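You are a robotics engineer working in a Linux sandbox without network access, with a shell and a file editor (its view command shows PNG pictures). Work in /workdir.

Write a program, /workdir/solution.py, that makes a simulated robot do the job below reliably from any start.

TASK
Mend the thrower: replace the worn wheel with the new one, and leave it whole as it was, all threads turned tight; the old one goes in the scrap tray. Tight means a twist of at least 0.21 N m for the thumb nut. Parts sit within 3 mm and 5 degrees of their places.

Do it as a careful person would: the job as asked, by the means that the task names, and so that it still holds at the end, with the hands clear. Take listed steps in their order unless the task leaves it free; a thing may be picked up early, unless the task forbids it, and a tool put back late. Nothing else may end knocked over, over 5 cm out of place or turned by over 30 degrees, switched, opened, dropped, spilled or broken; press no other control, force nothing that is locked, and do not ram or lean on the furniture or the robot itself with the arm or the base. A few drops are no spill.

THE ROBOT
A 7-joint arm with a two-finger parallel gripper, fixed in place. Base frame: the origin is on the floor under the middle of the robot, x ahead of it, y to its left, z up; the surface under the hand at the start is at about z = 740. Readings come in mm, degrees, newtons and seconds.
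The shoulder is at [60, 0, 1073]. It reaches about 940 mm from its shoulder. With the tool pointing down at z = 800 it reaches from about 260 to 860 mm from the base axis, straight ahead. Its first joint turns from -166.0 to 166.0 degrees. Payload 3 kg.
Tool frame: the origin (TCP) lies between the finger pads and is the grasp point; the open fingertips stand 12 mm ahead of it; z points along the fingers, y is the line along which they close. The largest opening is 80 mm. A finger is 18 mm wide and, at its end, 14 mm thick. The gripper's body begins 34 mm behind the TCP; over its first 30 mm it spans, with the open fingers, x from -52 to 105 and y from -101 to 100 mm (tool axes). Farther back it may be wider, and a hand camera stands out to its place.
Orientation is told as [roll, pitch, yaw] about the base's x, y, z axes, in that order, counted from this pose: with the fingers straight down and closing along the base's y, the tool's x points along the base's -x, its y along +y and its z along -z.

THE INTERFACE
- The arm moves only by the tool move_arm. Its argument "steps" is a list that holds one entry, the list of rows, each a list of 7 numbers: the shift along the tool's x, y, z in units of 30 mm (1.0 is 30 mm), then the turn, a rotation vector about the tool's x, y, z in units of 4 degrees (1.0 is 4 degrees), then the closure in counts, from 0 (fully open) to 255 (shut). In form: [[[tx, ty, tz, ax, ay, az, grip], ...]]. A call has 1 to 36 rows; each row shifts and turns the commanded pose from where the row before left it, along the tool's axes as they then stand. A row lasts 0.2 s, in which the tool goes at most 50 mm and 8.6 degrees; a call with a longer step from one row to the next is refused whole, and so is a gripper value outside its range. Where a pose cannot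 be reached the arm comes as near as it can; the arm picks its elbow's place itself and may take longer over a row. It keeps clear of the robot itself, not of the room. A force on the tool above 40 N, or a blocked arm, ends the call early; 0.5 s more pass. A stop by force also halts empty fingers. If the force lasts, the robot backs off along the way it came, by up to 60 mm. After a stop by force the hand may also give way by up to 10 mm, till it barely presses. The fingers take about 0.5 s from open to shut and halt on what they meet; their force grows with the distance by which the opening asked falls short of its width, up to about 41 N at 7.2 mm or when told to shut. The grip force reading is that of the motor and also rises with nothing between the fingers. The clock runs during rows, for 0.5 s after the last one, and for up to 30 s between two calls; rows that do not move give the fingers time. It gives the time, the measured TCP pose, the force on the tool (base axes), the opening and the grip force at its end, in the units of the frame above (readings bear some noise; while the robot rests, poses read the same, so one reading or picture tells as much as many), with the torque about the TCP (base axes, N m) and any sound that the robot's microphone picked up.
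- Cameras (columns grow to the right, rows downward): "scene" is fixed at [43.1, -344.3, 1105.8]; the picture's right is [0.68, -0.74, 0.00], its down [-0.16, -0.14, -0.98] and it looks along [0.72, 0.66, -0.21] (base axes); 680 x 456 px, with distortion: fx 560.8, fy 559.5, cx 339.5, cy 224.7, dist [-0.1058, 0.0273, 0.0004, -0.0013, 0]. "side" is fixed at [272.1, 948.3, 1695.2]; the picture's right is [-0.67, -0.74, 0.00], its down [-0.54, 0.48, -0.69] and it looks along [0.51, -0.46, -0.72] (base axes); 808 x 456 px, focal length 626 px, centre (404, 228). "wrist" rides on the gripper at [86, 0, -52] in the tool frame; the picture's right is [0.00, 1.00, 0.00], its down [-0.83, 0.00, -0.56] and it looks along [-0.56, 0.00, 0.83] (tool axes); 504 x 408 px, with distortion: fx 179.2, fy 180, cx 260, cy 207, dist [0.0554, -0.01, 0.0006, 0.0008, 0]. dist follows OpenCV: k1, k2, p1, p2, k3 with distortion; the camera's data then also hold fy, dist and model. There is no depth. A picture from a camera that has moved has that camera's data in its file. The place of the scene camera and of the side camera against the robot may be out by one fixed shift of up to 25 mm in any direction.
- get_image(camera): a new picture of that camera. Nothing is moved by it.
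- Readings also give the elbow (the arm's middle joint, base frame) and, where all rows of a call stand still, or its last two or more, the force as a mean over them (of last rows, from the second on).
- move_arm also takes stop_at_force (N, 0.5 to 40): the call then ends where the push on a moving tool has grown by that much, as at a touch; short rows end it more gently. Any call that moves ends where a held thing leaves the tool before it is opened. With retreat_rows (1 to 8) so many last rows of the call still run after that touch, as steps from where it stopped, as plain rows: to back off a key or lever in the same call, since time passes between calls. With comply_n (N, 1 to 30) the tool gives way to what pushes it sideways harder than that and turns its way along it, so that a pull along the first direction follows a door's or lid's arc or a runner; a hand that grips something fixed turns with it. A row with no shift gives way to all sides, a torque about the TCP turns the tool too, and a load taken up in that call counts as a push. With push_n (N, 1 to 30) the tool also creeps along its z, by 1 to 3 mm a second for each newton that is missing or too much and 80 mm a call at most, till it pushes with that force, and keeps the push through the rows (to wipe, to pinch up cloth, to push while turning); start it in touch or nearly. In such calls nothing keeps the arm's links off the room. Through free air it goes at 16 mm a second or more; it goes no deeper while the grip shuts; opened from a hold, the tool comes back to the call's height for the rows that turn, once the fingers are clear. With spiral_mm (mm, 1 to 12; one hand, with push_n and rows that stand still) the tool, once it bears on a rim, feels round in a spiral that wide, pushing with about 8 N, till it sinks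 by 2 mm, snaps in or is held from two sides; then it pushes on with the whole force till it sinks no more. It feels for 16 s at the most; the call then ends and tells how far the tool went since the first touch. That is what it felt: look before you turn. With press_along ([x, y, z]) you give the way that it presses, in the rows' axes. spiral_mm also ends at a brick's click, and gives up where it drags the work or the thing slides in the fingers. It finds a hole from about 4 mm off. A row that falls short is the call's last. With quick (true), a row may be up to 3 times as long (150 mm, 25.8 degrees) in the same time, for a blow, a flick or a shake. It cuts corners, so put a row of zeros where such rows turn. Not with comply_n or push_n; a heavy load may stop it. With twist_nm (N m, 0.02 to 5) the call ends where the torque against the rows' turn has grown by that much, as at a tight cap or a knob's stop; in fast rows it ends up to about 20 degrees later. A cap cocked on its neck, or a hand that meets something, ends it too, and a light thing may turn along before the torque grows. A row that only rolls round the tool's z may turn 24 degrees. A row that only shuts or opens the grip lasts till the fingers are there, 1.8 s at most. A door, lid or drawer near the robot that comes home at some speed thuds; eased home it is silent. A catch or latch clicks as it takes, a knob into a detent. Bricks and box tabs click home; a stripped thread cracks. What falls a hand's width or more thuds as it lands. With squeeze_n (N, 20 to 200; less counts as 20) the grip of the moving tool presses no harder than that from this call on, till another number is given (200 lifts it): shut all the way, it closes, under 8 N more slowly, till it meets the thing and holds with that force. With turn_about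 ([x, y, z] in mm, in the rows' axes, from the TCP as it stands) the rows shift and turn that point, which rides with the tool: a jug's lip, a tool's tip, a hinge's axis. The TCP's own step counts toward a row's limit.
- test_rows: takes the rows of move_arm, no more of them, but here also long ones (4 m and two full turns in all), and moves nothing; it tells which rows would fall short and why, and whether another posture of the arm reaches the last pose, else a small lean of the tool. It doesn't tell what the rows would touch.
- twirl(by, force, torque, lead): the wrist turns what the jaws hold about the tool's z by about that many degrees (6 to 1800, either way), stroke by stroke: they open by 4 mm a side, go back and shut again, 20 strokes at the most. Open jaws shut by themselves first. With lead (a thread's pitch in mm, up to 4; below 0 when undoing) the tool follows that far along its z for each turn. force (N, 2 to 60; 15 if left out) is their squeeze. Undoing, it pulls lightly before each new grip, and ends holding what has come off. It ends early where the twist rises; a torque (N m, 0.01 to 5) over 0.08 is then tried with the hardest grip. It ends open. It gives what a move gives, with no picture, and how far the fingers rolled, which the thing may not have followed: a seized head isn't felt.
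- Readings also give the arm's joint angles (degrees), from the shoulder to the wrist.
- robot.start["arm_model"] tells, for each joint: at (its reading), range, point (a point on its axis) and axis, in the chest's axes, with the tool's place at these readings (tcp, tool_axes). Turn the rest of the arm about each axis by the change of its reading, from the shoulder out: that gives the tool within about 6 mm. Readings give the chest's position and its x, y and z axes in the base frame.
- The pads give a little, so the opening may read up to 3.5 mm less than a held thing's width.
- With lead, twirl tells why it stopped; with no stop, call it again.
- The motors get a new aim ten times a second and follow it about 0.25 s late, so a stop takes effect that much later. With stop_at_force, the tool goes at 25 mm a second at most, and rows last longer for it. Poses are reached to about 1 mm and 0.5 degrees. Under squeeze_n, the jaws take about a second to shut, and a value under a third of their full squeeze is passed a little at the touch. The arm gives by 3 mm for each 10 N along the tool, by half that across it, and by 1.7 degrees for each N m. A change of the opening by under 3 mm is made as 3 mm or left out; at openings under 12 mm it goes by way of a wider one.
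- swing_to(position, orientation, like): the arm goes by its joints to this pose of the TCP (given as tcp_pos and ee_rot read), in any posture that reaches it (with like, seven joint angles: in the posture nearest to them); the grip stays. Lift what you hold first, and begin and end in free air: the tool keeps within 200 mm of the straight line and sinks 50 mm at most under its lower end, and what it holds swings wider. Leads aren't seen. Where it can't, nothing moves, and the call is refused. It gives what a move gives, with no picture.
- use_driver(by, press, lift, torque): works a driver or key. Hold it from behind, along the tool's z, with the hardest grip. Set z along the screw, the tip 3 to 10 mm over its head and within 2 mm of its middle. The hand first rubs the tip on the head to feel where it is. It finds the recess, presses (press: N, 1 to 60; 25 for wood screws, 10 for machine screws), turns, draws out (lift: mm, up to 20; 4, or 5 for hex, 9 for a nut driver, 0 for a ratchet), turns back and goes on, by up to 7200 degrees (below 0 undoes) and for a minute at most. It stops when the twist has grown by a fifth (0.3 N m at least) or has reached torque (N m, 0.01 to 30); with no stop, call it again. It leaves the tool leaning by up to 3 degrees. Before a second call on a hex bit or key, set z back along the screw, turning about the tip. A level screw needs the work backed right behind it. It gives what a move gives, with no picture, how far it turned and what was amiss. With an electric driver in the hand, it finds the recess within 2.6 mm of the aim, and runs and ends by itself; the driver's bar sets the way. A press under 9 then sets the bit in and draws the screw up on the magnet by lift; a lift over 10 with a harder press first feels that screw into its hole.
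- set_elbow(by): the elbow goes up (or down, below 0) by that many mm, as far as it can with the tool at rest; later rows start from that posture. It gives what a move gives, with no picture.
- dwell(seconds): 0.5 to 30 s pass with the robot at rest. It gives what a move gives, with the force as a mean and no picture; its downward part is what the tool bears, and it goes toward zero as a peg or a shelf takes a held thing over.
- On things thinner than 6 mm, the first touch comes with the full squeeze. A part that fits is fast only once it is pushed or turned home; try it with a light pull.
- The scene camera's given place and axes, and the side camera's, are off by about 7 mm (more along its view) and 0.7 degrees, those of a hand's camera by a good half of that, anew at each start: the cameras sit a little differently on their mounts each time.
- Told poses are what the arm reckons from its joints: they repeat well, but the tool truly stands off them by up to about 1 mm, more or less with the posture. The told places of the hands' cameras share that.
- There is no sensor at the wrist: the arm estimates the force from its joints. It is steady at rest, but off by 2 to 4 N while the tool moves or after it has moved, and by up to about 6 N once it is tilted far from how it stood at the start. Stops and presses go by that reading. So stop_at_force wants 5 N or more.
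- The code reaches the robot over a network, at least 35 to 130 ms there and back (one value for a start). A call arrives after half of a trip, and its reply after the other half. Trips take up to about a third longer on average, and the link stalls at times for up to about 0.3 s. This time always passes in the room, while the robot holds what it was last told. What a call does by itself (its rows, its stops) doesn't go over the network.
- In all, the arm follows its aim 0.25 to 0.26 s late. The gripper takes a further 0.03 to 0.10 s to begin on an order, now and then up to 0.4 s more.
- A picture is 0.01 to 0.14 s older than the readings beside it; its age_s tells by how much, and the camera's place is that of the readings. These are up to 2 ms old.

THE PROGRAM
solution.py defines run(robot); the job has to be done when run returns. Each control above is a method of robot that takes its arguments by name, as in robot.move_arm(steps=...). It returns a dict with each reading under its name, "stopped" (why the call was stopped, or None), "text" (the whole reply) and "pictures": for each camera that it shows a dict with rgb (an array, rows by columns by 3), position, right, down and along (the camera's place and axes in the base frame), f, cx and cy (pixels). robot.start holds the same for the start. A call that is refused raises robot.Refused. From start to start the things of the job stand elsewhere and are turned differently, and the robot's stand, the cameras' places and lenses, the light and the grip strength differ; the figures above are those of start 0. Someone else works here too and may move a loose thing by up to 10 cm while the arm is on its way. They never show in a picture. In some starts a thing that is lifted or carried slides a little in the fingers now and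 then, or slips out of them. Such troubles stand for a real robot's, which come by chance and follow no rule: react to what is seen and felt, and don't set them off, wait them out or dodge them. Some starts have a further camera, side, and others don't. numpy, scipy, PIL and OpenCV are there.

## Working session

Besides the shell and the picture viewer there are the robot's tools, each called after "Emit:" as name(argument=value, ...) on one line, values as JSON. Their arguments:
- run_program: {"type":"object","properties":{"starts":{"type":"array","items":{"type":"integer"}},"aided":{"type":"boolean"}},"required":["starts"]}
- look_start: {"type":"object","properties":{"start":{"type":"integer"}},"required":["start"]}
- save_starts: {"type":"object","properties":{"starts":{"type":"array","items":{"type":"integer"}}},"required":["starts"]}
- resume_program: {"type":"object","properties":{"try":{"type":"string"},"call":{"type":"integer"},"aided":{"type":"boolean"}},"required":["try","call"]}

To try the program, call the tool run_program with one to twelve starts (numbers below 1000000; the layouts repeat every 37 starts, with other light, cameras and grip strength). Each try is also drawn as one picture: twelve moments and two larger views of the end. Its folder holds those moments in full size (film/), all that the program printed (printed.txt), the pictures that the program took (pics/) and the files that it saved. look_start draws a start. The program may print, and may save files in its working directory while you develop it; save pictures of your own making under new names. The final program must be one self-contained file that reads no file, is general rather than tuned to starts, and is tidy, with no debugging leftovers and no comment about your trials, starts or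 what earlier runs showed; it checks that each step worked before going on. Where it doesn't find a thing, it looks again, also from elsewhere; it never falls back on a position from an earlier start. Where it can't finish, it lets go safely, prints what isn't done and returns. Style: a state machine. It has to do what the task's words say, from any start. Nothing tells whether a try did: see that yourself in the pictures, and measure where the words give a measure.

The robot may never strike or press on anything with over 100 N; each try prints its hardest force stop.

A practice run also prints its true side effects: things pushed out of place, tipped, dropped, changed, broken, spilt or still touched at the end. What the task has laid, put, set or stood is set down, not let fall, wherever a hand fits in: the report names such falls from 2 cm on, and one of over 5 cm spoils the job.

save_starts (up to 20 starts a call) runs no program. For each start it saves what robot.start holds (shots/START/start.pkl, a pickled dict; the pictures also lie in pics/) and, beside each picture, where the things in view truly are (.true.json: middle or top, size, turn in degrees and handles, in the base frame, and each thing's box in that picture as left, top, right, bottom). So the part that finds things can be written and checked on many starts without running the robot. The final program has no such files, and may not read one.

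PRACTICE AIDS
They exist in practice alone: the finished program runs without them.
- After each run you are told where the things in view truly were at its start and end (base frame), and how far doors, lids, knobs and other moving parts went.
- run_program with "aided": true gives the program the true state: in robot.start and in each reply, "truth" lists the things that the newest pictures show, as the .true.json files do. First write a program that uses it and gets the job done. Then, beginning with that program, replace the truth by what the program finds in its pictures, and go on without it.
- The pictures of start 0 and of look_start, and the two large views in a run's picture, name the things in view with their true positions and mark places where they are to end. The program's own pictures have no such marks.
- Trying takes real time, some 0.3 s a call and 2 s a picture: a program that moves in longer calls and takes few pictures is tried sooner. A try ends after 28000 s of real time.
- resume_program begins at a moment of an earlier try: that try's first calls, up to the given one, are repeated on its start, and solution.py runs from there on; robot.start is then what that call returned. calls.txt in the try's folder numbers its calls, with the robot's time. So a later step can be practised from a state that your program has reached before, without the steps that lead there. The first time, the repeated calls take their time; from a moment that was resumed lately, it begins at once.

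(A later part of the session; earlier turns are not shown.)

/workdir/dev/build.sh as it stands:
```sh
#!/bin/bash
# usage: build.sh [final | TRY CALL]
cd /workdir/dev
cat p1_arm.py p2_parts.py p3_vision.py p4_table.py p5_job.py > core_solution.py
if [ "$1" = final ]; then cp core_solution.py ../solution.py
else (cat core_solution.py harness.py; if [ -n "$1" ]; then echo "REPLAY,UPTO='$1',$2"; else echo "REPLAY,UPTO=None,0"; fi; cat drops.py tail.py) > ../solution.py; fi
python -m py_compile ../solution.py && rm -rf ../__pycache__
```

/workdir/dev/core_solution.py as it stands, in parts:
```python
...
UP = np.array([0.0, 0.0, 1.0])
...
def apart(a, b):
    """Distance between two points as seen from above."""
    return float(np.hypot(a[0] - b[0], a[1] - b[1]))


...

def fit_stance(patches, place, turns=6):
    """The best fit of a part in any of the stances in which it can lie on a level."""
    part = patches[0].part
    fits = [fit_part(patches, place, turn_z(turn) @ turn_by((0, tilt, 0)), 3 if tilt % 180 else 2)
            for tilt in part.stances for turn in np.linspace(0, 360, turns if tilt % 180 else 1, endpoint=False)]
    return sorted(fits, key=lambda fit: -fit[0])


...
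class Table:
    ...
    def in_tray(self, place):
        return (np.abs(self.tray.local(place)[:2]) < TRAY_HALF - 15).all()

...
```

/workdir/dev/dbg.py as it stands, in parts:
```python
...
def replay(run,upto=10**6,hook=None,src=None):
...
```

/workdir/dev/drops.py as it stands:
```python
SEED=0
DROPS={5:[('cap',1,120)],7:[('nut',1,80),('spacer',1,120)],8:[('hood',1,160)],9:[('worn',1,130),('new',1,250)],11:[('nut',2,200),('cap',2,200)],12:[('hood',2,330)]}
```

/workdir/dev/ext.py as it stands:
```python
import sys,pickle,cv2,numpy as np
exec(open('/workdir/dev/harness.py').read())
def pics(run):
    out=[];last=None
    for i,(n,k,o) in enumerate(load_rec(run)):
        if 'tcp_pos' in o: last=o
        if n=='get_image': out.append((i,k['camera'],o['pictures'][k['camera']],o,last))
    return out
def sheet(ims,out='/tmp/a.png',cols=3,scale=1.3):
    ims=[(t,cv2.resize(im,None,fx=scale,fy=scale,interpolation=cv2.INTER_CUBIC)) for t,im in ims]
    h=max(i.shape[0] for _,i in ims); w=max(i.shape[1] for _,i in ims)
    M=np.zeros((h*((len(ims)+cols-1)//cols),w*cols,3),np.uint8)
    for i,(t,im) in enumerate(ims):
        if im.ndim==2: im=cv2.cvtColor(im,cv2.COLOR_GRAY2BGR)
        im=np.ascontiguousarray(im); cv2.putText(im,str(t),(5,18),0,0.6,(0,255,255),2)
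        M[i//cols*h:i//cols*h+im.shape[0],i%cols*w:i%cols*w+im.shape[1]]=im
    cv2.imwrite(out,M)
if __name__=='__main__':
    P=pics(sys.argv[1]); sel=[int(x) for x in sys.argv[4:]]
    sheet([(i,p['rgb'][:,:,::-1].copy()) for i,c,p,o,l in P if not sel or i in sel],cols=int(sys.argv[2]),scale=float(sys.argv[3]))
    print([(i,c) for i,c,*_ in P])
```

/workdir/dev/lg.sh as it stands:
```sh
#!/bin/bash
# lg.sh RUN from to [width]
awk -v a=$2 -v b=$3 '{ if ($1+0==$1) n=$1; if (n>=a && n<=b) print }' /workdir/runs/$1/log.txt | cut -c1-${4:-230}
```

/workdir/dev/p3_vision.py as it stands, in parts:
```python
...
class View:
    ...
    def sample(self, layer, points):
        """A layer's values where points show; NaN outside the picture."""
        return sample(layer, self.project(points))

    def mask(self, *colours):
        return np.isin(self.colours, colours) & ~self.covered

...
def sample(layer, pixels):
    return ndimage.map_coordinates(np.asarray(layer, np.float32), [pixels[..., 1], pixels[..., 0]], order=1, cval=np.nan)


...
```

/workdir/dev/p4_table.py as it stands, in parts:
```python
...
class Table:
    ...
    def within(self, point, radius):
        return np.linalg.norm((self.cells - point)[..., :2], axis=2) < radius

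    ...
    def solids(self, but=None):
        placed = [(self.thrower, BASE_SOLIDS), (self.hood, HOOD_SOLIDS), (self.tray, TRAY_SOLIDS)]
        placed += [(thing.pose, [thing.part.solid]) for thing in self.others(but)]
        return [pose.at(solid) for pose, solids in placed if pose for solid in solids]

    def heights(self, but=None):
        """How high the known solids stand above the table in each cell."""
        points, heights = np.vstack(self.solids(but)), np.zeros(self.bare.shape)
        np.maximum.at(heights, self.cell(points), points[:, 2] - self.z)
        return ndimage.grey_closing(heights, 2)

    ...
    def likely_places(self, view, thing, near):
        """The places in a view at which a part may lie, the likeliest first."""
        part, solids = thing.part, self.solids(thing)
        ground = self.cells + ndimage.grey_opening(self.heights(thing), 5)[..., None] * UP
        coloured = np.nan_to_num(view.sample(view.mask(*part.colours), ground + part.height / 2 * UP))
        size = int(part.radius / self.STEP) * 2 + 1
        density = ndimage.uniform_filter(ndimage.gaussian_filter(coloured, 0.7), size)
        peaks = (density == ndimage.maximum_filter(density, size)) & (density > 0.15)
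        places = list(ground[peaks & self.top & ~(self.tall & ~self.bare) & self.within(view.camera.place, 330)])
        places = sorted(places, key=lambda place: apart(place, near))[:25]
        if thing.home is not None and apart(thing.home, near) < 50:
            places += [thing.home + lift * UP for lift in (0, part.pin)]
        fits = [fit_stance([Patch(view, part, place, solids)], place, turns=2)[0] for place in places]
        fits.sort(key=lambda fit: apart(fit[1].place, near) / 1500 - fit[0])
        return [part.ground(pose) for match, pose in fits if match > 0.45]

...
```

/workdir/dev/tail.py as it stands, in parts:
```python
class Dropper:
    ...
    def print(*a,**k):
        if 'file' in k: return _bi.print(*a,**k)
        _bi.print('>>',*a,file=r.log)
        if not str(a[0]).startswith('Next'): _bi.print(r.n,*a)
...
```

```bash
cd /workdir/dev; python - <<'E'
import re
s=open('p4_table.py').read()
old=s[s.index("        part, solids = thing.part, self.solids(thing)\n        ground = self.cells"):s.index("        places = sorted(places, key=lambda place: apart(place, near))[:25]")]
new='''        part, solids = thing.part, self.solids(thing)
        levels = ndimage.grey_opening(self.heights(thing), 5)
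        ground = self.cells + levels[..., None] * UP
        coloured = np.nan_to_num(view.sample(view.mask(*part.colours), ground + part.height / 2 * UP))
        size = int(part.radius / self.STEP) * 2 + 1
        density = ndimage.uniform_filter(ndimage.gaussian_filter(coloured, 0.7), size)
        peaks = (density == ndimage.maximum_filter(density, size)) & (density > 0.15)
        known = self.bare | ~self.tall | (levels > 0)
        places = list(ground[peaks & known & self.top & self.within(view.camera.place, 330)])
'''
s=s.replace(old,new); open('p4_table.py','w').write(s)
E
./build.sh; grep -n "check_scrapped" ../runs/020_start0/log.txt | head -3; grep -n "check_scrapped\|PIC" ../runs/020_start0/log.txt | awk -F: '{print $2}' | cut -c1-90 | sed -n 20,40p
```

```text
127 choose_wheel/look_from/look PIC shaft cap [700.0, 457.0, 839.0] y-90 t0
136 pull_cap/put_aside/park/look PIC shaft cap [515.0, 490.0, 821.0] y-90 t0
142 pull_cap/put_aside/park/sees/look PIC shaft cap [516.0, 491.0, 747.0] y-90 t0
151 take_spacer/put_aside/park/look PIC brass spacer [576.0, 550.0, 822.0] y-90 t0
157 take_spacer/put_aside/park/sees/look PIC brass spacer [577.0, 550.0, 744.0] y-90 t0
165 scrap_wheel/look PIC worn wheel [814.0, -21.0, 893.0] y-90 t0
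172 d/locate_tray/search/look_down_on/look_from/look PIC worn wheel [814.0, -22.0, 758.0] 
176 ick_up/locate/search/look_down_on/look_from/look PIC 
178 ick_up/locate/search/look_down_on/look_from/look PIC 
180 ick_up/locate/search/look_down_on/look_from/look PIC 
182 ick_up/locate/search/look_down_on/look_from/look PIC 
184 ick_up/locate/search/look_down_on/look_from/look PIC 
186 ick_up/locate/search/look_down_on/look_from/look PIC 
188 ick_up/locate/search/look_down_on/look_from/look PIC 
191 heel/fetch/pick_up/locate/examine/look_from/look PIC 
194 heel/fetch/pick_up/locate/examine/look_from/look PIC 
197 heel/fetch/pick_up/locate/examine/look_from/look PIC 
199 ick_up/locate/search/look_down_on/look_from/look PIC 
201 ick_up/locate/search/look_down_on/look_from/look PIC 
203 heel/fetch/pick_up/locate/examine/look_from/look PIC 
205 heel/fetch/pick_up/locate/examine/look_from/look PIC 
```

```bash
cd /workdir/dev; cat > t12.py <<'E'
from dbg import *
import re,time
src=open('core_solution.py').read()
for run in sys.argv[1:]:
    n=[int(l.split()[0]) for l in open(f'../runs/{run}/log.txt') if 'locate_tray' in l and 'PIC' in l and 'survey' not in l and int(l.split()[0])>60][0]
    def hook(G,j,f):
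        lp=G['Table'].likely_places
        def w(s,view,thing,near):
            t=time.time(); r=lp(s,view,thing,near)
            if thing.part.name=='worn wheel':
                tr=[t for t in f.seen if t['name']=='worn wheel']
                print(run,f.n,[ (p.round(), s.in_tray(p), round(G['fit_stance']([G['Patch'](view,thing.part,p,s.solids(thing))],p)[0][0],2)) for p in r],tr and tr[0]['centre'],round(time.time()-t,1))
            return r
        G['Table'].likely_places=w
    try: replay(run,n,hook,src)
    except AssertionError as e: print('assert',e)
E
python t12.py 020_start0 020_start19 & python t12.py 020_start36 020_start12; wait
```

```text
020_start36 171 [(array([815., -22., 744.]), np.True_, np.float64(0.82))] [815.0, -22.0, 758.0] 0.1
020_start12 152 [(array([714., -21., 744.]), np.True_, np.float64(0.8))] [715.0, -20.0, 758.0] 0.1
020_start0 172 [(array([814., -22., 744.]), np.True_, np.float64(0.83))] [814.0, -22.0, 758.0] 0.1
020_start19 144 [(array([715., -70., 744.]), np.True_, np.float64(0.81))] [716.0, -70.0, 758.0] 0.1
```

```bash
cd /workdir/dev; echo "SEED=0
DROPS={}" > drops.py; ./build.sh
```

```text
(no output)
```

Emit:
run_program(starts=[0,1,4,6,10,19,25,27,29,36], aided=true)

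```text
start 0: the program ran to its end; ended at 1017 s after 365 calls; force stops 0; side effects: none; picture: runs/021_start0/film.png
truly, at the start (base frame, mm): drive wheel middle [700.0, 457.0, 809.0], turned -90.0 degrees; brass spacer middle [700.0, 457.0, 827.0], turned -90.0 degrees; new wheel middle [750.0, 124.0, 754.0], turned 167.0 degrees; blue hood middle [725.0, 400.0, 831.0], turned -90.0 degrees; thumb nut middle [781.0, 472.0, 867.0], turned -90.0 degrees; thumb nut middle [781.0, 328.0, 867.0], turned -90.0 degrees; thrower scrap top [815.0, -20.0, 744.0], turned -90.0 degrees
truly, at the end (base frame, mm): drive wheel middle [700.0, 457.0, 809.0], turned -90.0 degrees; brass spacer middle [700.0, 457.0, 827.0], turned -90.0 degrees; new wheel middle [700.0, 343.0, 809.0], turned 148.0 degrees; blue hood middle [726.0, 400.0, 831.0], turned -90.0 degrees; thumb nut middle [781.0, 472.0, 867.0], turned -89.0 degrees; thumb nut middle [781.0, 328.0, 867.0], turned 71.0 degrees; worn wheel middle [814.0, -22.0, 758.0], turned -139.0 degrees; thrower scrap top [815.0, -20.0, 744.0], turned -90.0 degrees
0 cwd /workdir/runs/021_start0
27 The new wheel is upright on the table, with room round it, tilted by 0 degrees.
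274 A thumb nut is tight at 0.42 N m.
355 A thumb nut is tight at 0.39 N m.
365 The thrower is mended.
365 thrower (array([725.72, 399.15, 854.8 ]), -0.64) mount [ 1.5   3.03  0.99  0.07 -0.43  0.26] clock [743. 398. 957.] 365

start 1: the program ran to its end; ended at 997 s after 365 calls; force stops 0; side effects: none; picture: runs/021_start1/film.png
truly, at the start (base frame, mm): new wheel middle [497.0, 658.0, 754.0], turned -135.0 degrees; blue hood middle [265.0, 689.0, 831.0], turned -45.0 degrees; thumb nut middle [254.0, 780.0, 867.0], turned -45.0 degrees; thumb nut middle [356.0, 678.0, 867.0], turned -45.0 degrees; worn wheel middle [288.0, 632.0, 809.0], turned -45.0 degrees; thrower scrap top [626.0, 456.0, 744.0], turned -45.0 degrees
truly, at the end (base frame, mm): 
0 cwd /workdir/runs/021_start1
27 The new wheel is upright on the table, with room round it, tilted by 0 degrees.
  STOP 163 fit_wheel/fetch/park/travel/glide stopped in row 5: the held thing left the tool; the commanded pose is now the measured one
163 That did not work: the arm was stopped in row 5: the held thing left the tool.
176 The new wheel is found somewhere else, tilted by 0 degrees.
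296 A thumb nut is tight at 0.44 N m.
355 A thumb nut is tight at 0.46 N m.
365 The thrower is mended.
365 thrower (array([264.11, 689.4 , 855.  ]), 44.9) mount [ 3.12 -0.91 12.88 -0.47  0.27 -0.24] clock [287. 731. 957.] 365

start 4: the program ran to its end; ended at 1041 s after 369 calls; force stops 0; side effects: none; picture: runs/021_start4/film.png
truly, at the start (base frame, mm): drive wheel middle [600.0, 557.0, 809.0], turned -90.0 degrees; new wheel middle [666.0, 283.0, 754.0], turned 83.0 degrees; blue hood middle [625.0, 500.0, 831.0], turned -90.0 degrees; thumb nut middle [681.0, 572.0, 867.0], turned -90.0 degrees; thumb nut middle [681.0, 428.0, 867.0], turned -90.0 degrees; worn wheel middle [600.0, 443.0, 809.0], turned -90.0 degrees; thrower scrap top [715.0, 80.0, 744.0], turned -90.0 degrees
truly, at the end (base frame, mm): new wheel middle [601.0, 443.0, 809.0], turned 30.0 degrees; blue hood middle [625.0, 501.0, 831.0], turned -90.0 degrees; thumb nut middle [681.0, 572.0, 867.0], turned -37.0 degrees; thumb nut middle [681.0, 428.0, 867.0], turned 71.0 degrees; thrower scrap top [715.0, 78.0, 744.0], turned -89.0 degrees; ball thrower leaflet middle [936.0, 813.0, 873.0], turned -106.0 degrees
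0 cwd /workdir/runs/021_start4
27 The new wheel is upright on the table, with room round it, tilted by 0 degrees.
  STOP 154 scrap_wheel/travel/glide stopped in row 12: the held thing left the tool; the commanded pose is now the measured one
154 That did not work: the arm was stopped in row 12: the held thing left the tool.
167 The worn wheel is found somewhere else, tilted by 0 degrees.
291 A thumb nut is tight at 0.45 N m.
359 A thumb nut is tight at 0.33 N m.
369 The thrower is mended.
369 thrower (array([625.42, 499.87, 855.2 ]), 0.05) mount [ 0.81  1.17 -2.28 -0.06  0.27 -0.31] clock [662. 515. 957.] 369

start 6: the program ran to its end; ended at 4536 s after 1768 calls; force stops 0; side effects: none; picture: runs/021_start6/film.png
truly, at the start (base frame, mm): drive wheel middle [700.0, 457.0, 809.0], turned -90.0 degrees; new wheel middle [783.0, 194.0, 754.0], turned 90.0 degrees; blue hood middle [725.0, 400.0, 831.0], turned -90.0 degrees; thumb nut middle [781.0, 472.0, 867.0], turned -90.0 degrees; thumb nut middle [781.0, 328.0, 867.0], turned -90.0 degrees; thrower scrap top [657.0, 150.0, 744.0], turned -80.0 degrees; scrap tray middle [657.0, 150.0, 755.0], turned -80.0 degrees
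truly, at the end (base frame, mm): new wheel middle [700.0, 343.0, 809.0], turned -32.0 degrees; blue hood middle [726.0, 400.0, 831.0], turned -90.0 degrees; thumb nut middle [532.0, 490.0, 752.0], turned -73.0 degrees; thumb nut middle [555.0, 390.0, 752.0], turned -89.0 degrees; worn wheel middle [658.0, 150.0, 758.0], turned -80.0 degrees; thrower scrap top [657.0, 150.0, 744.0], turned -80.0 degrees; scrap tray middle [657.0, 150.0, 755.0], turned -80.0 degrees
m round it, tilted by 0 degrees.
1382 A thumb nut is tight at 0.32 N m.
1402 The thumb nut is upright on the table, with room round it, tilted by 0 degrees.
1416 The thumb nut is upright on the table, with room round it, tilted by 0 degrees.
1430 The thumb nut is upright on the table, with room round it, tilted by 0 degrees.
1444 The thumb nut is upright on the table, with room round it, tilted by 0 degrees.
1458 The thumb nut is upright on the table, with room round it, tilted by 0 degrees.
1472 The thumb nut is upright on the table, with room round it, tilted by 0 degrees.
1486 The thumb nut is upright on the table, with room round it, tilted by 0 degrees.
1489 The hood has to come off again: the thumb nut could not be picked up.
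1525 The thumb nut is upright on the table, with room round it, tilted by 0 degrees.
  STOP 1533 lift_hood/take_hood/approach/creep stopped in row 11: the held thing left the tool; the commanded pose is now the measured one
1533 That did not work: the arm was stopped in row 11: the held thing left the tool.
  STOP 1563 fit_hood/take_hood/approach/creep stopped in row 17: the held thing left the tool; the commanded pose is now the measured one
1563 That did not work: the arm was stopped in row 17: the held thing left the tool.
1623 A thumb nut is tight at 0.54 N m.
1643 The thumb nut is upright on the table, with room round it, tilted by 0 degrees.
1657 The thumb nut is upright on the table, with room round it, tilted by 0 degrees.
1671 The thumb nut is upright on the table, with room round it, tilted by 0 degrees.
1685 The thumb nut is upright on the table, with room round it, tilted by 0 degrees.
1699 The thumb nut is upright on the table, with room round it, tilted by 0 degrees.
1713 The thumb nut is upright on the table, with room round it, tilted by 0 degrees.
1727 The thumb nut is upright on the table, with room round it, tilted by 0 degrees.
1730 The hood has to come off again: the thumb nut could not be picked up.
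1766 The thumb nut is upright on the table, with room round it, tilted by 0 degrees.
1768 Not done: lift the hood off; have the thumb nuts at hand; tell which wheel is worn; pull the shaft cap off; take the spacer off; put the worn wheel in the scrap tray; fit the new wheel; put the spacer back; press the shaft cap on; put the hood back; turn the thumb nuts tight; check the finished work.
1768 thrower (array([724.63, 400.12, 855.4 ]), 0.17) mount [ 1.71 -3.95  6.08 -0.14  0.19 -0.09] clock [566. 489. 916.] 1768

start 10: the program ran to its end; ended at 1913 s after 849 calls; force stops 0; side effects: none; picture: runs/021_start10/film.png
truly, at the start (base frame, mm): new wheel middle [486.0, 250.0, 754.0], turned -125.0 degrees; blue hood middle [625.0, 500.0, 831.0], turned -90.0 degrees; thumb nut middle [681.0, 572.0, 867.0], turned -90.0 degrees; thumb nut middle [681.0, 428.0, 867.0], turned -90.0 degrees; worn wheel middle [600.0, 443.0, 809.0], turned -90.0 degrees; thrower scrap top [731.0, 309.0, 744.0], turned 115.0 degrees
truly, at the end (base frame, mm): drive wheel middle [600.0, 557.0, 809.0], turned -90.0 degrees; brass spacer middle [600.0, 557.0, 827.0], turned -90.0 degrees; new wheel middle [486.0, 250.0, 754.0], turned -125.0 degrees; brass spacer middle [709.0, 191.0, 752.0], turned 95.0 degrees; blue hood middle [680.0, 75.0, 788.0], turned -90.0 degrees; shaft cap middle [600.0, 557.0, 839.0], turned -90.0 degrees; shaft cap middle [416.0, 591.0, 747.0], turned -90.0 degrees; thumb nut middle [435.0, 410.0, 752.0], turned -131.0 degrees; thumb nut middle [455.0, 510.0, 752.0], turned -125.0 degrees; worn wheel middle [600.0, 443.0, 809.0], turned -90.0 degrees; thrower scrap top [732.0, 309.0, 744.0], turned 115.0 degrees; scrap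 tray middle [732.0, 309.0, 755.0], turned 115.0 degrees
0 cwd /workdir/runs/021_start10
28 The new wheel is upright on the table, with room round it, tilted by 0 degrees.
  STOP 140 take_spacer/put_aside/park/travel/glide stopped in row 4: the held thing left the tool; the commanded pose is now the measured one
140 That did not work: the arm was stopped in row 4: the held thing left the tool.
153 The spacer is found somewhere else, tilted by 39 degrees.
208 The spacer is found somewhere else, tilted by 119 degrees.
389 That did not work: the spacer is nowhere to be seen.
561 That did not work: the spacer is nowhere to be seen.
592 The spacer is found somewhere else, tilted by 38 degrees.
638 The spacer is found somewhere else, tilted by 64 degrees.
684 The spacer is found somewhere else, tilted by 101 degrees.
847 That did not work: the spacer is nowhere to be seen.
849 Not done: take the spacer off; put the worn wheel in the scrap tray; fit the new wheel; put the spacer back; press the shaft cap on; put the hood back; turn the thumb nuts tight; check the finished work.
849 thrower (array([625.1 , 500.12, 855.2 ]), -0.06) mount [ 2.91 -3.2  -5.71  0.2   0.18 -0.25] clock [512. 200. 901.] 849

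start 19: the program ran to its end; ended at 765 s after 323 calls; force stops 0; side effects: none; picture: runs/021_start19/film.png
truly, at the start (base frame, mm): drive wheel middle [600.0, 407.0, 809.0], turned -90.0 degrees; new wheel middle [868.0, 263.0, 754.0], turned 93.0 degrees; blue hood middle [625.0, 350.0, 831.0], turned -90.0 degrees; thumb nut middle [681.0, 422.0, 867.0], turned -90.0 degrees; thumb nut middle [681.0, 278.0, 867.0], turned -90.0 degrees; worn wheel middle [600.0, 293.0, 809.0], turned -90.0 degrees; thrower scrap top [715.0, -70.0, 744.0], turned -90.0 degrees
truly, at the end (base frame, mm): new wheel middle [600.0, 293.0, 809.0], turned 90.0 degrees; blue hood middle [625.0, 350.0, 831.0], turned -90.0 degrees; thumb nut middle [681.0, 422.0, 867.0], turned 78.0 degrees; thumb nut middle [681.0, 278.0, 867.0], turned 65.0 degrees; worn wheel middle [715.0, -71.0, 758.0], turned -90.0 degrees; thrower scrap top [716.0, -70.0, 744.0], turned -90.0 degrees; ball thrower leaflet middle [970.0, 600.0, 873.0], turned -80.0 degrees
0 cwd /workdir/runs/021_start19
31 The new wheel is upright on the table, with room round it, tilted by 0 degrees.
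269 A thumb nut is tight at 0.43 N m.
313 A thumb nut is tight at 0.50 N m.
323 The thrower is mended.
323 thrower (array([624.59, 350.43, 855.1 ]), 0.0) mount [ 0.64 -4.59 -3.06 -0.24 -0.07  0.26] clock [671. 366. 959.] 323

start 25: the program ran to its end; ended at 1282 s after 509 calls; force stops 0; side effects: none; picture: runs/021_start25/film.png
truly, at the start (base frame, mm): drive wheel middle [650.0, 457.0, 809.0], turned -90.0 degrees; new wheel middle [448.0, 216.0, 754.0], turned -5.0 degrees; brass spacer middle [650.0, 343.0, 827.0], turned -90.0 degrees; blue hood middle [675.0, 400.0, 831.0], turned -90.0 degrees; thumb nut middle [731.0, 472.0, 867.0], turned -90.0 degrees; thumb nut middle [731.0, 328.0, 867.0], turned -90.0 degrees; worn wheel middle [650.0, 343.0, 809.0], turned -90.0 degrees; thrower scrap top [750.0, 142.0, 744.0], turned 146.0 degrees
truly, at the end (base frame, mm): new wheel middle [650.0, 343.0, 809.0], turned -151.0 degrees; brass spacer middle [650.0, 342.0, 827.0], turned -90.0 degrees; blue hood middle [676.0, 399.0, 831.0], turned -90.0 degrees; thumb nut middle [731.0, 472.0, 867.0], turned -143.0 degrees; thumb nut middle [731.0, 328.0, 867.0], turned 60.0 degrees; worn wheel middle [750.0, 139.0, 758.0], turned 2.0 degrees; thrower scrap top [750.0, 142.0, 744.0], turned 146.0 degrees; scrap tray middle [750.0, 142.0, 755.0], turned 146.0 degrees; tennis ball middle [990.0, 0.0, 776.0], turned -90.0 degrees; tennis ball middle [1065.0, 40.0, 776.0], turned -90.0 degrees; tennis ball middle [985.0, -85.0, 776.0], turned -90.0 degrees; green ball tray middle [1025.0, -40.0, 765.0], turned -90.0 degrees; tennis ball middle [1075.0, -35.0, 776.0], turned -90.0 degrees; tennis ball middle [1060.0, -115.0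, 776.0], turned -90.0 degrees
0 cwd /workdir/runs/021_start25
29 The new wheel is upright on the table, with room round it, tilted by 0 degrees.
  STOP 169 fit_wheel/bring_over_seat/travel/glide stopped in row 7: the held thing left the tool; the commanded pose is now the measured one
169 That did not work: the arm was stopped in row 7: the held thing left the tool.
210 The new wheel is found somewhere else, tilted by 1 degrees.
254 That did not work: the new wheel is nowhere to be seen.
295 The new wheel is upright on the table, with room round it, tilted by 0 degrees.
403 A thumb nut is tight at 0.35 N m.
479 A thumb nut is tight at 0.42 N m.
486 That did not work: the arm fell short of its goal.
489 That did not work: the arm fell short of its goal.
492 That did not work: the arm fell short of its goal.
495 That did not work: the arm fell short of its goal.
498 That did not work: the arm fell short of its goal.
501 That did not work: the arm fell short of its goal.
504 That did not work: the arm fell short of its goal.
507 That did not work: the arm fell short of its goal.
509 Not done: check the finished work.
509 thrower (array([676.26, 397.55, 855.  ]), -1.65) mount [ 4.01  0.61  2.95 -0.43 -0.77  1.25] clock [764. 146. 980.] 509

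start 27: the program ran to its end; ended at 978 s after 341 calls; force stops 0; side effects: none; picture: runs/021_start27/film.png
truly, at the start (base frame, mm): drive wheel middle [700.0, 407.0, 809.0], turned -90.0 degrees; brass spacer middle [700.0, 407.0, 827.0], turned -90.0 degrees; new wheel middle [608.0, 226.0, 754.0], turned -91.0 degrees; blue hood middle [725.0, 350.0, 831.0], turned -90.0 degrees; thumb nut middle [781.0, 422.0, 867.0], turned -90.0 degrees; thumb nut middle [781.0, 278.0, 867.0], turned -90.0 degrees; worn wheel middle [700.0, 293.0, 809.0], turned -90.0 degrees; thrower scrap top [690.0, 79.0, 744.0], turned -49.0 degrees
truly, at the end (base frame, mm): drive wheel middle [700.0, 407.0, 809.0], turned -90.0 degrees; brass spacer middle [700.0, 407.0, 827.0], turned -90.0 degrees; new wheel middle [700.0, 293.0, 809.0], turned -90.0 degrees; blue hood middle [726.0, 349.0, 831.0], turned -90.0 degrees; thumb nut middle [781.0, 422.0, 867.0], turned -11.0 degrees; thumb nut middle [781.0, 278.0, 867.0], turned 70.0 degrees; worn wheel middle [690.0, 79.0, 758.0], turned -51.0 degrees; thrower scrap top [690.0, 79.0, 744.0], turned -49.0 degrees; scrap tray middle [690.0, 79.0, 755.0], turned -49.0 degrees
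0 cwd /workdir/runs/021_start27
27 The new wheel is found somewhere else, tilted by 0 degrees.
266 A thumb nut is tight at 0.59 N m.
331 A thumb nut is tight at 0.43 N m.
341 The thrower is mended.
341 thrower (array([725.71, 349.36, 855.9 ]), 0.13) mount [ 1.81  3.06 -1.78 -0.02  0.31 -0.26] clock [764. 359. 957.] 341

start 29: the program ran to its end; ended at 746 s after 302 calls; force stops 0; side effects: none; picture: runs/021_start29/film.png
truly, at the start (base frame, mm): drive wheel middle [419.0, 571.0, 809.0], turned -45.0 degrees; new wheel middle [692.0, 271.0, 754.0], turned -137.0 degrees; blue hood middle [477.0, 548.0, 831.0], turned -45.0 degrees; thumb nut middle [466.0, 639.0, 867.0], turned -45.0 degrees; thumb nut middle [568.0, 537.0, 867.0], turned -45.0 degrees; worn wheel middle [500.0, 490.0, 809.0], turned -45.0 degrees; thrower scrap top [682.0, 466.0, 744.0], turned 122.0 degrees
truly, at the end (base frame, mm): new wheel middle [500.0, 490.0, 809.0], turned -104.0 degrees; blue hood middle [477.0, 548.0, 831.0], turned -45.0 degrees; thumb nut middle [466.0, 639.0, 867.0], turned 159.0 degrees; thumb nut middle [568.0, 537.0, 867.0], turned -28.0 degrees; worn wheel middle [683.0, 467.0, 758.0], turned -59.0 degrees; thrower scrap top [683.0, 466.0, 744.0], turned 122.0 degrees; scrap tray middle [683.0, 466.0, 755.0], turned 122.0 degrees
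0 cwd /workdir/runs/021_start29
27 The new wheel is upright on the table, with room round it, tilted by 0 degrees.
249 A thumb nut is tight at 0.51 N m.
292 A thumb nut is tight at 0.50 N m.
302 The thrower is mended.
302 thrower (array([477.83, 548.35, 855.7 ]), 44.78) mount [-1.89 -0.94 -2.47  0.07 -0.07  0.19] clock [510. 586. 957.] 302

start 36: the program ran to its end; ended at 1043 s after 382 calls; force stops 0; side effects: none; picture: runs/021_start36/film.png
truly, at the start (base frame, mm): drive wheel middle [700.0, 457.0, 809.0], turned -90.0 degrees; brass spacer middle [700.0, 457.0, 827.0], turned -90.0 degrees; new wheel middle [842.0, 230.0, 754.0], turned -136.0 degrees; blue hood middle [725.0, 400.0, 831.0], turned -90.0 degrees; thumb nut middle [781.0, 472.0, 867.0], turned -90.0 degrees; thumb nut middle [781.0, 328.0, 867.0], turned -90.0 degrees; worn wheel middle [700.0, 343.0, 809.0], turned -90.0 degrees; thrower scrap top [815.0, -20.0, 744.0], turned -90.0 degrees
truly, at the end (base frame, mm): drive wheel middle [700.0, 457.0, 809.0], turned -90.0 degrees; brass spacer middle [700.0, 457.0, 827.0], turned -90.0 degrees; new wheel middle [700.0, 342.0, 809.0], turned 152.0 degrees; blue hood middle [726.0, 400.0, 831.0], turned -90.0 degrees; thumb nut middle [781.0, 472.0, 867.0], turned -83.0 degrees; thumb nut middle [781.0, 328.0, 867.0], turned 63.0 degrees; worn wheel middle [813.0, -21.0, 758.0], turned -119.0 degrees; thrower scrap top [815.0, -20.0, 744.0], turned -90.0 degrees
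0 cwd /workdir/runs/021_start36
28 The new wheel is upright on the table, with room round it, tilted by 0 degrees.
294 A thumb nut is tight at 0.56 N m.
372 A thumb nut is tight at 0.65 N m.
382 The thrower is mended.
382 thrower (array([725.13, 400.03, 855.3 ]), -0.33) mount [ 3.36  2.89 -2.25  0.18 -0.41  0.21] clock [743. 399. 957.] 382
```

```bash
cd /workdir/dev; head -c 2500 ../runs/021_start6/printed.txt; echo; echo ----; ./lg.sh 021_start25 165 215 200; echo ...; ./lg.sh 021_start25 482 495 220
```

```text
0 cwd /workdir/runs/021_start6
27 The new wheel is upright on the table, with room round it, tilted by 0 degrees.
116 The thumb nut is upright on the table, with room round it, tilted by 0 degrees.
288 A thumb nut is tight at 0.44 N m.
308 The thumb nut is upright on the table, with room round it, tilted by 0 degrees.
322 The thumb nut is upright on the table, with room round it, tilted by 0 degrees.
336 The thumb nut is upright on the table, with room round it, tilted by 0 degrees.
350 The thumb nut is upright on the table, with room round it, tilted by 0 degrees.
364 The thumb nut is upright on the table, with room round it, tilted by 0 degrees.
378 The thumb nut is upright on the table, with room round it, tilted by 0 degrees.
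392 The thumb nut is upright on the table, with room round it, tilted by 0 degrees.
395 The hood has to come off again: the thumb nut could not be picked up.
435 The thumb nut is upright on the table, with room round it, tilted by 0 degrees.
517 A thumb nut is tight at 0.41 N m.
537 The thumb nut is upright on the table, with room round it, tilted by 0 degrees.
551 The thumb nut is upright on the table, with room round it, tilted by 0 degrees.
565 The thumb nut is upright on the table, with room round it, tilted by 0 degrees.
579 The thumb nut is upright on the table, with room round it, tilted by 0 degrees.
593 The thumb nut is upright on the table, with room round it, tilted by 0 degrees.
607 The thumb nut is upright on the table, with room round it, tilted by 0 degrees.
621 The thumb nut is upright on the table, with room round it, tilted by 0 degrees.
624 The hood has to come off again: the thumb nut could not be picked up.
660 The thumb nut is upright on the table, with room round it, tilted by 0 degrees.
734 A thumb nut is tight at 0.45 N m.
754 The thumb nut is upright on the table, with room round it, tilted by 0 degrees.
768 The thumb nut is upright on the table, with room round it, tilted by 0 degrees.
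782 The thumb nut is upright on the table, with room round it, tilted by 0 degrees.
796 The thumb nut is upright on the table, with room round it, tilted by 0 degrees.
810 The thumb nut is upright on the table, with room round it, tilted by 0 degrees.
824 The thumb nut is upright on the table, with room round it, tilted by 0 degrees.
838 The thumb nut is upright on the table, with room round it, tilted by 0 degrees.
841 The hood has to come off again: the thumb nut could not be picked up.
879 The thumb nut is upright on th
----
165 fit_wheel/fetch/pick_up/take/approach/creep 477.8 1 p 448.0 214.9 827.8 r 0.1 0.1 -30.1 F -0.6 0.0 0.1 Mz 0.19 op 74.2 0.1 stop=12.0  
166 fit_wheel/fetch/pick_up/take/approach/creep 481.1 14 p 447.8 215.0 763.1 r 0.1 0.1 -30.1 F 1.2 0.9 1.1 Mz 0.24 op 74.2 0.0 stop=12.0  
167 fit_wheel/fetch/pick_up/take/set_gap 482.6 1 p 447.8 214.9 763.2 r 0.1 0.1 -30.1 F 1.2 0.8 1.1 Mz 0.23 op 55.4 41.4 sque=200  
168 fit_wheel/fetch/pick_up/lift/approach/creep 484.0 4 p 447.8 214.9 777.8 r 0.1 0.1 -30.1 F 0.2 0.9 -0.7 Mz 0.15 op 55.4 41.8 stop=20  
169 fit_wheel/bring_over_seat/travel/glide 486.0 14 p 471.7 230.2 901.5 r 0.1 0.0 -26.6 F -0.4 -0.2 0.9 Mz 0.2 op 0.0 30.0 stopped in row 7: the held thing left the tool thud
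>> That did not work: the arm was stopped in row 7: the held thing left the tool.
>> Next: fit the new wheel.
170 recover/free_hand/set_gap 487.1 1 p 471.4 230.2 901.6 r 0.2 0.0 -26.7 F 0.0 -0.2 0.0 Mz 0.1 op 14.0 0.0 sque=200  
171 recover/free_hand/rise 487.8 1 p 471.4 230.2 901.6 r 0.2 0.0 -26.7 F -0.2 -0.1 -0.1 Mz 0.11 op 14.0 0.1  
172 ocate/search/look_down_on/look_from/travel/glide 490.0 8 p 498.0 244.9 960.8 r 0.1 0.1 29.5 F -0.8 0.2 -0.7 Mz 0.04 op 79.9 0.0  
173 ick_up/locate/search/look_down_on/look_from/look PIC new wheel [451.0, 217.0, 754.0] y10 t0
174 ch/pick_up/locate/examine/look_from/travel/glide 491.4 3 p 511.5 250.6 900.9 r 0.2 -0.1 28.9 F 0.5 0.2 0.5 Mz 0.14 op 79.9 0.1  
175 p/locate/examine/look_from/travel/approach/creep 494.8 14 p 512.3 250.9 832.3 r 0.2 -0.1 28.9 F -0.2 0.2 0.8 Mz 0.17 op 79.9 0.0 stop=12.0  
176 heel/fetch/pick_up/locate/examine/look_from/look PIC 
177 ch/pick_up/locate/examine/look_from/travel/glide 498.6 15 p 432.0 240.1 900.5 r 0.0 -0.1 -51.2 F -0.1 0.4 0.7 Mz 0.21 op 79.9 0.0  
178 p/locate/examine/look_from/travel/approach/creep 502.0 14 p 432.3 240.2 833.1 r 0.0 -0.1 -51.1 F 1.0 -0.1 0.5 Mz 0.16 op 79.9 0.1 stop=12.0  
179 heel/fetch/pick_up/locate/examine/look_from/look PIC 
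180 ch/pick_up/locate/examine/look_from/travel/glide 509.0 31 p 479.0 206.2 901.0 r 0.3 0.2 159.2 F 0.1 -1.1 0.4 Mz 0.13 op 79.9 0.1  
181 p/locate/examine/look_from/travel/approach/creep 512.4 14 p 478.6 206.1 832.3 r 0.3 0.2 159.1 F -0.1 0.1 2.2 Mz 0.19 op 79.9 0.0 stop=12.0  
182 heel/fetch/pick_up/locate/examine/look_from/look PIC 
183 ocate/search/look_down_on/look_from/travel/glide 518.3 21 p 375.4 176.8 960.0 r 0.1 0.2 29.0 F 0.7 -0.5 0.0 Mz 0.26 op 79.9 0.2  
184 ick_up/locate/search/look_down_on/look_from/look PIC 
185 ocate/search/look_down_on/look_from/travel/glide 520.9 8 p 501.5 380.1 960.4 r 0.1 -0.1 40.7 F 0.4 0.6 0.3 Mz 0.08 op 79.9 0.1  
186 ick_up/locate/search/look_down_on/look_from/look PIC 
187 ocate/search/look_down_on/look_from/travel/glide 523.4 8 p 615.1 177.4 961.2 r 0.0 0.0 17.7 F 0.7 0.1 -0.8 Mz 0.21 op 79.9 0.1  
188 ick_up/locate/search/look_down_on/look_from/look PIC 
189 ocate/search/look_down_on/look_from/travel/glide 525.6 7 p 477.1 322.4 961.4 r 0.0 -0.1 37.6 F 0.7 0.0 0.3 Mz 0.17 op 79.9 0.0  
190 ick_up/locate/search/look_down_on/look_from/look PIC 
191 ocate/search/look_down_on/look_from/travel/glide 528.3 8 p 638.2 146.7 960.6 r 0.0 0.1 14.2 F -0.3 1.1 1.3 Mz 0.18 op 79.9 0.1  
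192 ick_up/locate/search/look_down_on/look_from/look PIC 
193 ocate/search/look_down_on/look_from/travel/glide 530.7 8 p 437.2 81.7 961.3 r 0.0 -0.4 12.6 F -0.6 0.6 -0.8 Mz 0.17 op 79.9 0.0  
194 ick_up/locate/search/look_down_on/look_from/look PIC 
195 ocate/search/look_down_on/look_from/travel/glide 534.4 14 p 701.6 414.1 959.7 r 0.0 0.3 33.1 F 0.8 -0.7 -0.1 Mz 0.06 op 79.9 0.1  
196 ick_up/locate/search/look_down_on/look_from/look PIC 
197 ocate/search/look_down_on/look_from/travel/glide 538.4 15 p 573.3 -41.2 960.2 r 0.0 0.1 -4.4 F -0.1 1.0 0.1 Mz 0.14 op 79.9 0.0  
198 ick_up/locate/search/look_down_on/look_from/look PIC 
199 ocate/search/look_down_on/look_from/travel/glide 543.1 19 p 478.7 579.1 960.5 r -0.1 -0.2 54.0 F 1.0 0.2 -0.3 Mz 0.18 op 79.9 0.1  
200 ick_up/locate/search/look_down_on/look_from/look PIC 
201 ocate/search/look_down_on/look_from/travel/glide 547.6 18 p 838.8 138.8 961.2 r 0.0 0.1 10.3 F 0.3 0.7 -0.3 Mz 0.24 op 79.9 0.1  
202 ick_up/locate/search/look_down_on/look_from/look PIC 
203 ocate/search/look_down_on/look_from/travel/glide 550.2 8 p 769.7 354.3 960.4 r 0.1 0.1 26.5 F -0.6 -0.8 0.0 Mz 0.13 op 79.9 0.1  
204 ick_up/locate/search/look_down_on/look_from/look PIC 
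205 ch/pick_up/locate/examine/look_from/travel/glide 552.3 6 p 697.9 476.3 915.8 r -0.2 -0.4 36.4 F 0.4 1.2 0.8 Mz 0.09 op 79.9 0.0  
206 heel/fetch/pick_up/locate/examine/look_from/look PIC 
207 ch/pick_up/locate/examine/look_from/travel/glide 555.3 11 p 633.3 465.4 915.5 r -0.1 0.1 -43.3 F -1.0 0.8 0.5 Mz 0.21 op 79.9 0.1  
208 heel/fetch/pick_up/locate/examine/look_from/look PIC 
209 ch/pick_up/locate/examine/look_from/travel/glide 561.6 27 p 684.1 437.7 915.7 r 0.1 0.1 166.9 F -0.3 -0.5 -0.3 Mz 0.21 op 79.9 0.0  
210 heel/fetch/pick_up/locate/examine/look_from/look PIC 
>> The new wheel is found somewhere else, tilted by 1 degrees.
211 fit_wheel/fetch/pick_up/travel/glide 564.5 3 p 651.1 456.1 900.8 r 0.2 15.1 167.1 F -0.2 0.1 0.3 Mz 0.04 op 73.8 0.1  
212 fit_wheel/fetch/pick_up/travel/approach/creep 565.8 4 p 650.7 456.5 880.5 r 0.2 15.1 167.1 F 0.1 0.6 1.8 Mz 0.12 op 73.8 0.0 stop=12.0  
213 fit_wheel/fetch/pick_up/sees/look PIC 
214 ocate/search/look_down_on/look_from/travel/glide 570.4 19 p 674.3 474.6 961.3 r 0.0 0.1 37.7 F -0.1 -0.8 -1.2 Mz 0.16 op 79.9 0.1  
215 ick_up/locate/search/look_down_on/look_from/look PIC 
...
482 fit_nuts/screw_on/leave_on_seat 1253.8 3 p 733.0 468.8 906.5 r 0.6 21.2 146.4 F -0.4 0.5 1.0 Mz 0.2 op 46.4 0.1  
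483 fit_nuts/screw_on/leave_on_seat/set_gap 1254.8 1 p 733.0 468.8 906.5 r 0.6 21.2 146.4 F -0.3 0.5 1.2 Mz 0.19 op 11.5 0.0 sque=200  
484 fit_nuts/screw_on/leave_on_seat/touch_down/creep 1257.4 8 p 733.0 468.9 893.7 r 0.6 21.2 146.4 F -0.7 1.4 1.6 Mz 0.16 op 11.5 0.1 stop=7.0 stopped in row 8: TOUCH 
485 fit_nuts/screw_on/leave_on_seat/rise 1258.6 3 p 733.1 468.7 918.5 r 0.7 21.2 146.4 F -1.1 0.3 0.2 Mz 0.11 op 11.5 0.2  
>> Next: check the finished work.
486 _tray/search/look_down_on/look_from/travel/glide 1262.8 18 p 764.6 145.7 980.1 r -0.6 0.1 8.8 F -0.3 0.2 -0.5 Mz 0.22 op 79.9 0.0  
>> That did not work: the arm fell short of its goal.
>> Next: check the finished work.
487 recover/free_hand/set_gap 1263.6 1 p 764.5 146.0 980.4 r -0.6 0.1 8.9 F 0.1 0.4 -0.1 Mz 0.17 op 79.9 0.1 sque=200  
488 recover/free_hand/rise 1264.4 1 p 764.5 146.0 980.4 r -0.6 0.1 8.9 F 0.0 0.4 -0.1 Mz 0.17 op 79.9 0.1  
489 _tray/search/look_down_on/look_from/travel/glide 1265.4 2 p 764.5 146.0 980.4 r -0.6 0.1 8.9 F 0.0 0.4 -0.1 Mz 0.17 op 79.9 0.1  
>> That did not work: the arm fell short of its goal.
>> Next: check the finished work.
490 recover/free_hand/set_gap 1266.2 1 p 764.5 146.0 980.4 r -0.6 0.1 8.9 F 0.0 0.4 -0.2 Mz 0.16 op 79.9 0.0 sque=200  
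491 recover/free_hand/rise 1266.9 1 p 764.5 146.0 980.4 r -0.6 0.1 8.9 F 0.0 0.4 -0.1 Mz 0.15 op 79.9 0.0  
492 _tray/search/look_down_on/look_from/travel/glide 1267.9 2 p 764.5 146.0 980.4 r -0.6 0.1 8.9 F 0.0 0.4 -0.1 Mz 0.17 op 79.9 0.2  
>> That did not work: the arm fell short of its goal.
>> Next: check the finished work.
493 recover/free_hand/set_gap 1268.7 1 p 764.5 146.0 980.4 r -0.6 0.1 8.9 F 0.0 0.3 -0.1 Mz 0.16 op 79.9 0.1 sque=200  
494 recover/free_hand/rise 1269.5 1 p 764.5 146.0 980.4 r -0.6 0.1 8.9 F 0.0 0.3 -0.1 Mz 0.18 op 79.9 0.1  
495 _tray/search/look_down_on/look_from/travel/glide 1270.5 2 p 764.5 146.0 980.4 r -0.6 0.1 8.9 F 0.0 0.3 -0.1 Mz 0.17 op 79.9 0.1  
>> That did not work: the arm fell short of its goal.
>> Next: check the finished work.
```

```bash
cd /workdir/dev; ./lg.sh 021_start10 136 172 220
```

```text
136 take_spacer/take_off_shaft/take/approach/creep 435.2 7 p 600.1 443.3 835.9 r 0.0 0.1 -0.1 F 0.3 -0.6 -0.7 Mz -0.04 op 41.0 0.1 stop=12.0  
137 take_spacer/take_off_shaft/take/set_gap 436.2 1 p 600.0 443.3 835.7 r 0.0 0.1 -0.1 F 0.2 -0.7 -0.9 Mz -0.07 op 23.0 43.8 sque=200  
138 take_spacer/take_off_shaft/lift/rise 438.1 6 p 599.9 443.4 850.7 r 0.0 0.1 0.0 F 1.6 -0.3 -1.5 Mz 0.01 op 23.0 43.8  
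139 take_spacer/take_off_shaft/rise 439.1 2 p 599.8 443.1 870.0 r 0.0 0.1 0.0 F -1.2 -0.6 0.0 Mz -0.01 op 23.0 44.0  
140 take_spacer/put_aside/park/travel/glide 440.8 11 p 579.2 446.5 901.2 r 0.0 0.1 0.0 F -1.2 0.4 1.2 Mz -0.03 op 0.0 25.4 stopped in row 4: the held thing left the tool 
>> That did not work: the arm was stopped in row 4: the held thing left the tool.
>> Next: take the spacer off.
141 recover/free_hand/set_gap 441.8 1 p 579.4 446.2 901.1 r 0.0 0.1 -0.1 F -1.6 0.2 0.9 Mz -0.03 op 14.0 0.0 sque=200  
142 recover/free_hand/rise 442.7 1 p 579.4 446.2 901.1 r 0.0 0.1 -0.1 F -1.5 0.3 0.9 Mz -0.02 op 14.0 0.1  
143 ocate/search/look_down_on/look_from/travel/glide 444.6 6 p 602.4 465.7 961.2 r -0.2 0.0 40.8 F 0.4 -0.6 0.5 Mz -0.07 op 79.9 0.1  
144 _aside/locate/search/look_down_on/look_from/look PIC brass spacer [709.0, 191.0, 752.0] y95 t90; thrower scrap [732.0, 309.0, 744.0] y115 tNone; scrap tray [732.0, 309.0, 755.0] y115 t0
145 /put_aside/locate/examine/look_from/travel/glide 446.8 5 p 623.0 564.1 901.2 r 0.0 -0.2 44.8 F -0.2 -0.9 0.2 Mz -0.13 op 79.9 0.1  
146 e/locate/examine/look_from/travel/approach/creep 447.7 1 p 623.2 564.0 897.1 r 0.0 -0.2 44.8 F -0.5 -1.1 0.5 Mz -0.05 op 79.9 0.2 stop=12.0  
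147 e_spacer/put_aside/locate/examine/look_from/look PIC 
148 /put_aside/locate/examine/look_from/travel/glide 451.2 13 p 557.3 539.4 901.2 r -0.2 0.3 -35.1 F -0.4 -0.9 -0.4 Mz 0.05 op 79.9 0.2  
149 e/locate/examine/look_from/travel/approach/creep 452.0 1 p 557.8 539.2 897.3 r -0.2 0.3 -35.0 F -0.8 -0.8 0.3 Mz 0.09 op 79.9 0.1 stop=12.0  
150 e_spacer/put_aside/locate/examine/look_from/look PIC 
151 /put_aside/locate/examine/look_from/travel/glide 458.7 29 p 612.3 520.1 901.5 r 0.1 0.2 175.1 F 0.3 -1.1 1.4 Mz 0.02 op 79.9 0.0  
152 e/locate/examine/look_from/travel/approach/creep 459.5 1 p 612.1 520.3 896.6 r 0.1 0.2 175.1 F 0.2 -0.8 1.3 Mz -0.11 op 79.9 0.1 stop=12.0  
153 e_spacer/put_aside/locate/examine/look_from/look PIC 
>> The spacer is found somewhere else, tilted by 39 degrees.
154 take_spacer/put_aside/pick_up/travel/glide 462.1 6 p 543.5 581.3 925.9 r 0.1 15.0 -179.5 F -2.9 -1.3 0.3 Mz 0.02 op 41.0 0.0  
155 take_spacer/put_aside/pick_up/sees/look PIC 
156 ocate/search/look_down_on/look_from/travel/glide 466.4 17 p 566.0 603.6 960.6 r 0.1 -0.1 50.1 F -1.8 -0.7 0.3 Mz 0.01 op 79.9 0.0  
157 ick_up/locate/search/look_down_on/look_from/look PIC 
158 de/pick_up/locate/examine/look_from/travel/glide 468.3 4 p 600.1 586.7 900.7 r 0.1 0.0 47.4 F -1.4 -0.1 1.9 Mz 0.11 op 79.9 0.0  
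159 p/locate/examine/look_from/travel/approach/creep 469.2 1 p 600.2 586.6 897.9 r 0.1 -0.1 47.4 F -1.6 -1.4 2.4 Mz 0.12 op 79.9 0.0 stop=12.0  
160 /put_aside/pick_up/locate/examine/look_from/look PIC 
161 de/pick_up/locate/examine/look_from/travel/glide 472.7 13 p 544.1 568.2 901.6 r 0.2 0.2 -32.8 F -2.1 -1.7 1.5 Mz -0.01 op 79.9 0.0  
162 p/locate/examine/look_from/travel/approach/creep 473.6 1 p 543.6 568.6 897.1 r 0.2 0.2 -32.7 F -1.9 -1.3 2.1 Mz 0.01 op 79.9 0.0 stop=12.0  
163 /put_aside/pick_up/locate/examine/look_from/look PIC 
164 de/pick_up/locate/examine/look_from/travel/glide 480.3 29 p 598.5 551.1 901.7 r 0.0 0.2 177.6 F -0.6 -0.4 1.8 Mz 0.03 op 79.9 0.1  
165 p/locate/examine/look_from/travel/approach/creep 481.1 1 p 598.6 551.1 897.5 r -0.1 0.2 177.5 F -1.5 -1.0 2.1 Mz 0.03 op 79.9 0.0 stop=12.0  
166 /put_aside/pick_up/locate/examine/look_from/look PIC 
167 ocate/search/look_down_on/look_from/travel/glide 486.2 19 p 475.7 496.3 961.5 r -0.1 -0.2 50.1 F -0.5 -2.1 0.0 Mz -0.02 op 79.9 0.1  
168 ick_up/locate/search/look_down_on/look_from/look PIC 
169 de/pick_up/locate/examine/look_from/travel/glide 488.7 6 p 603.9 585.0 900.9 r -0.1 0.0 47.2 F -0.4 -1.6 0.5 Mz -0.02 op 79.9 0.1  
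170 p/locate/examine/look_from/travel/approach/creep 489.6 1 p 603.9 584.8 897.2 r -0.1 0.0 47.2 F 0.2 -1.6 0.1 Mz -0.05 op 79.9 0.1 stop=12.0  
171 /put_aside/pick_up/locate/examine/look_from/look PIC 
172 de/pick_up/locate/examine/look_from/travel/glide 493.1 13 p 533.5 552.8 901.0 r 0.0 0.2 -32.9 F 1.0 -0.5 0.6 Mz 0.06 op 79.9 0.1  
```

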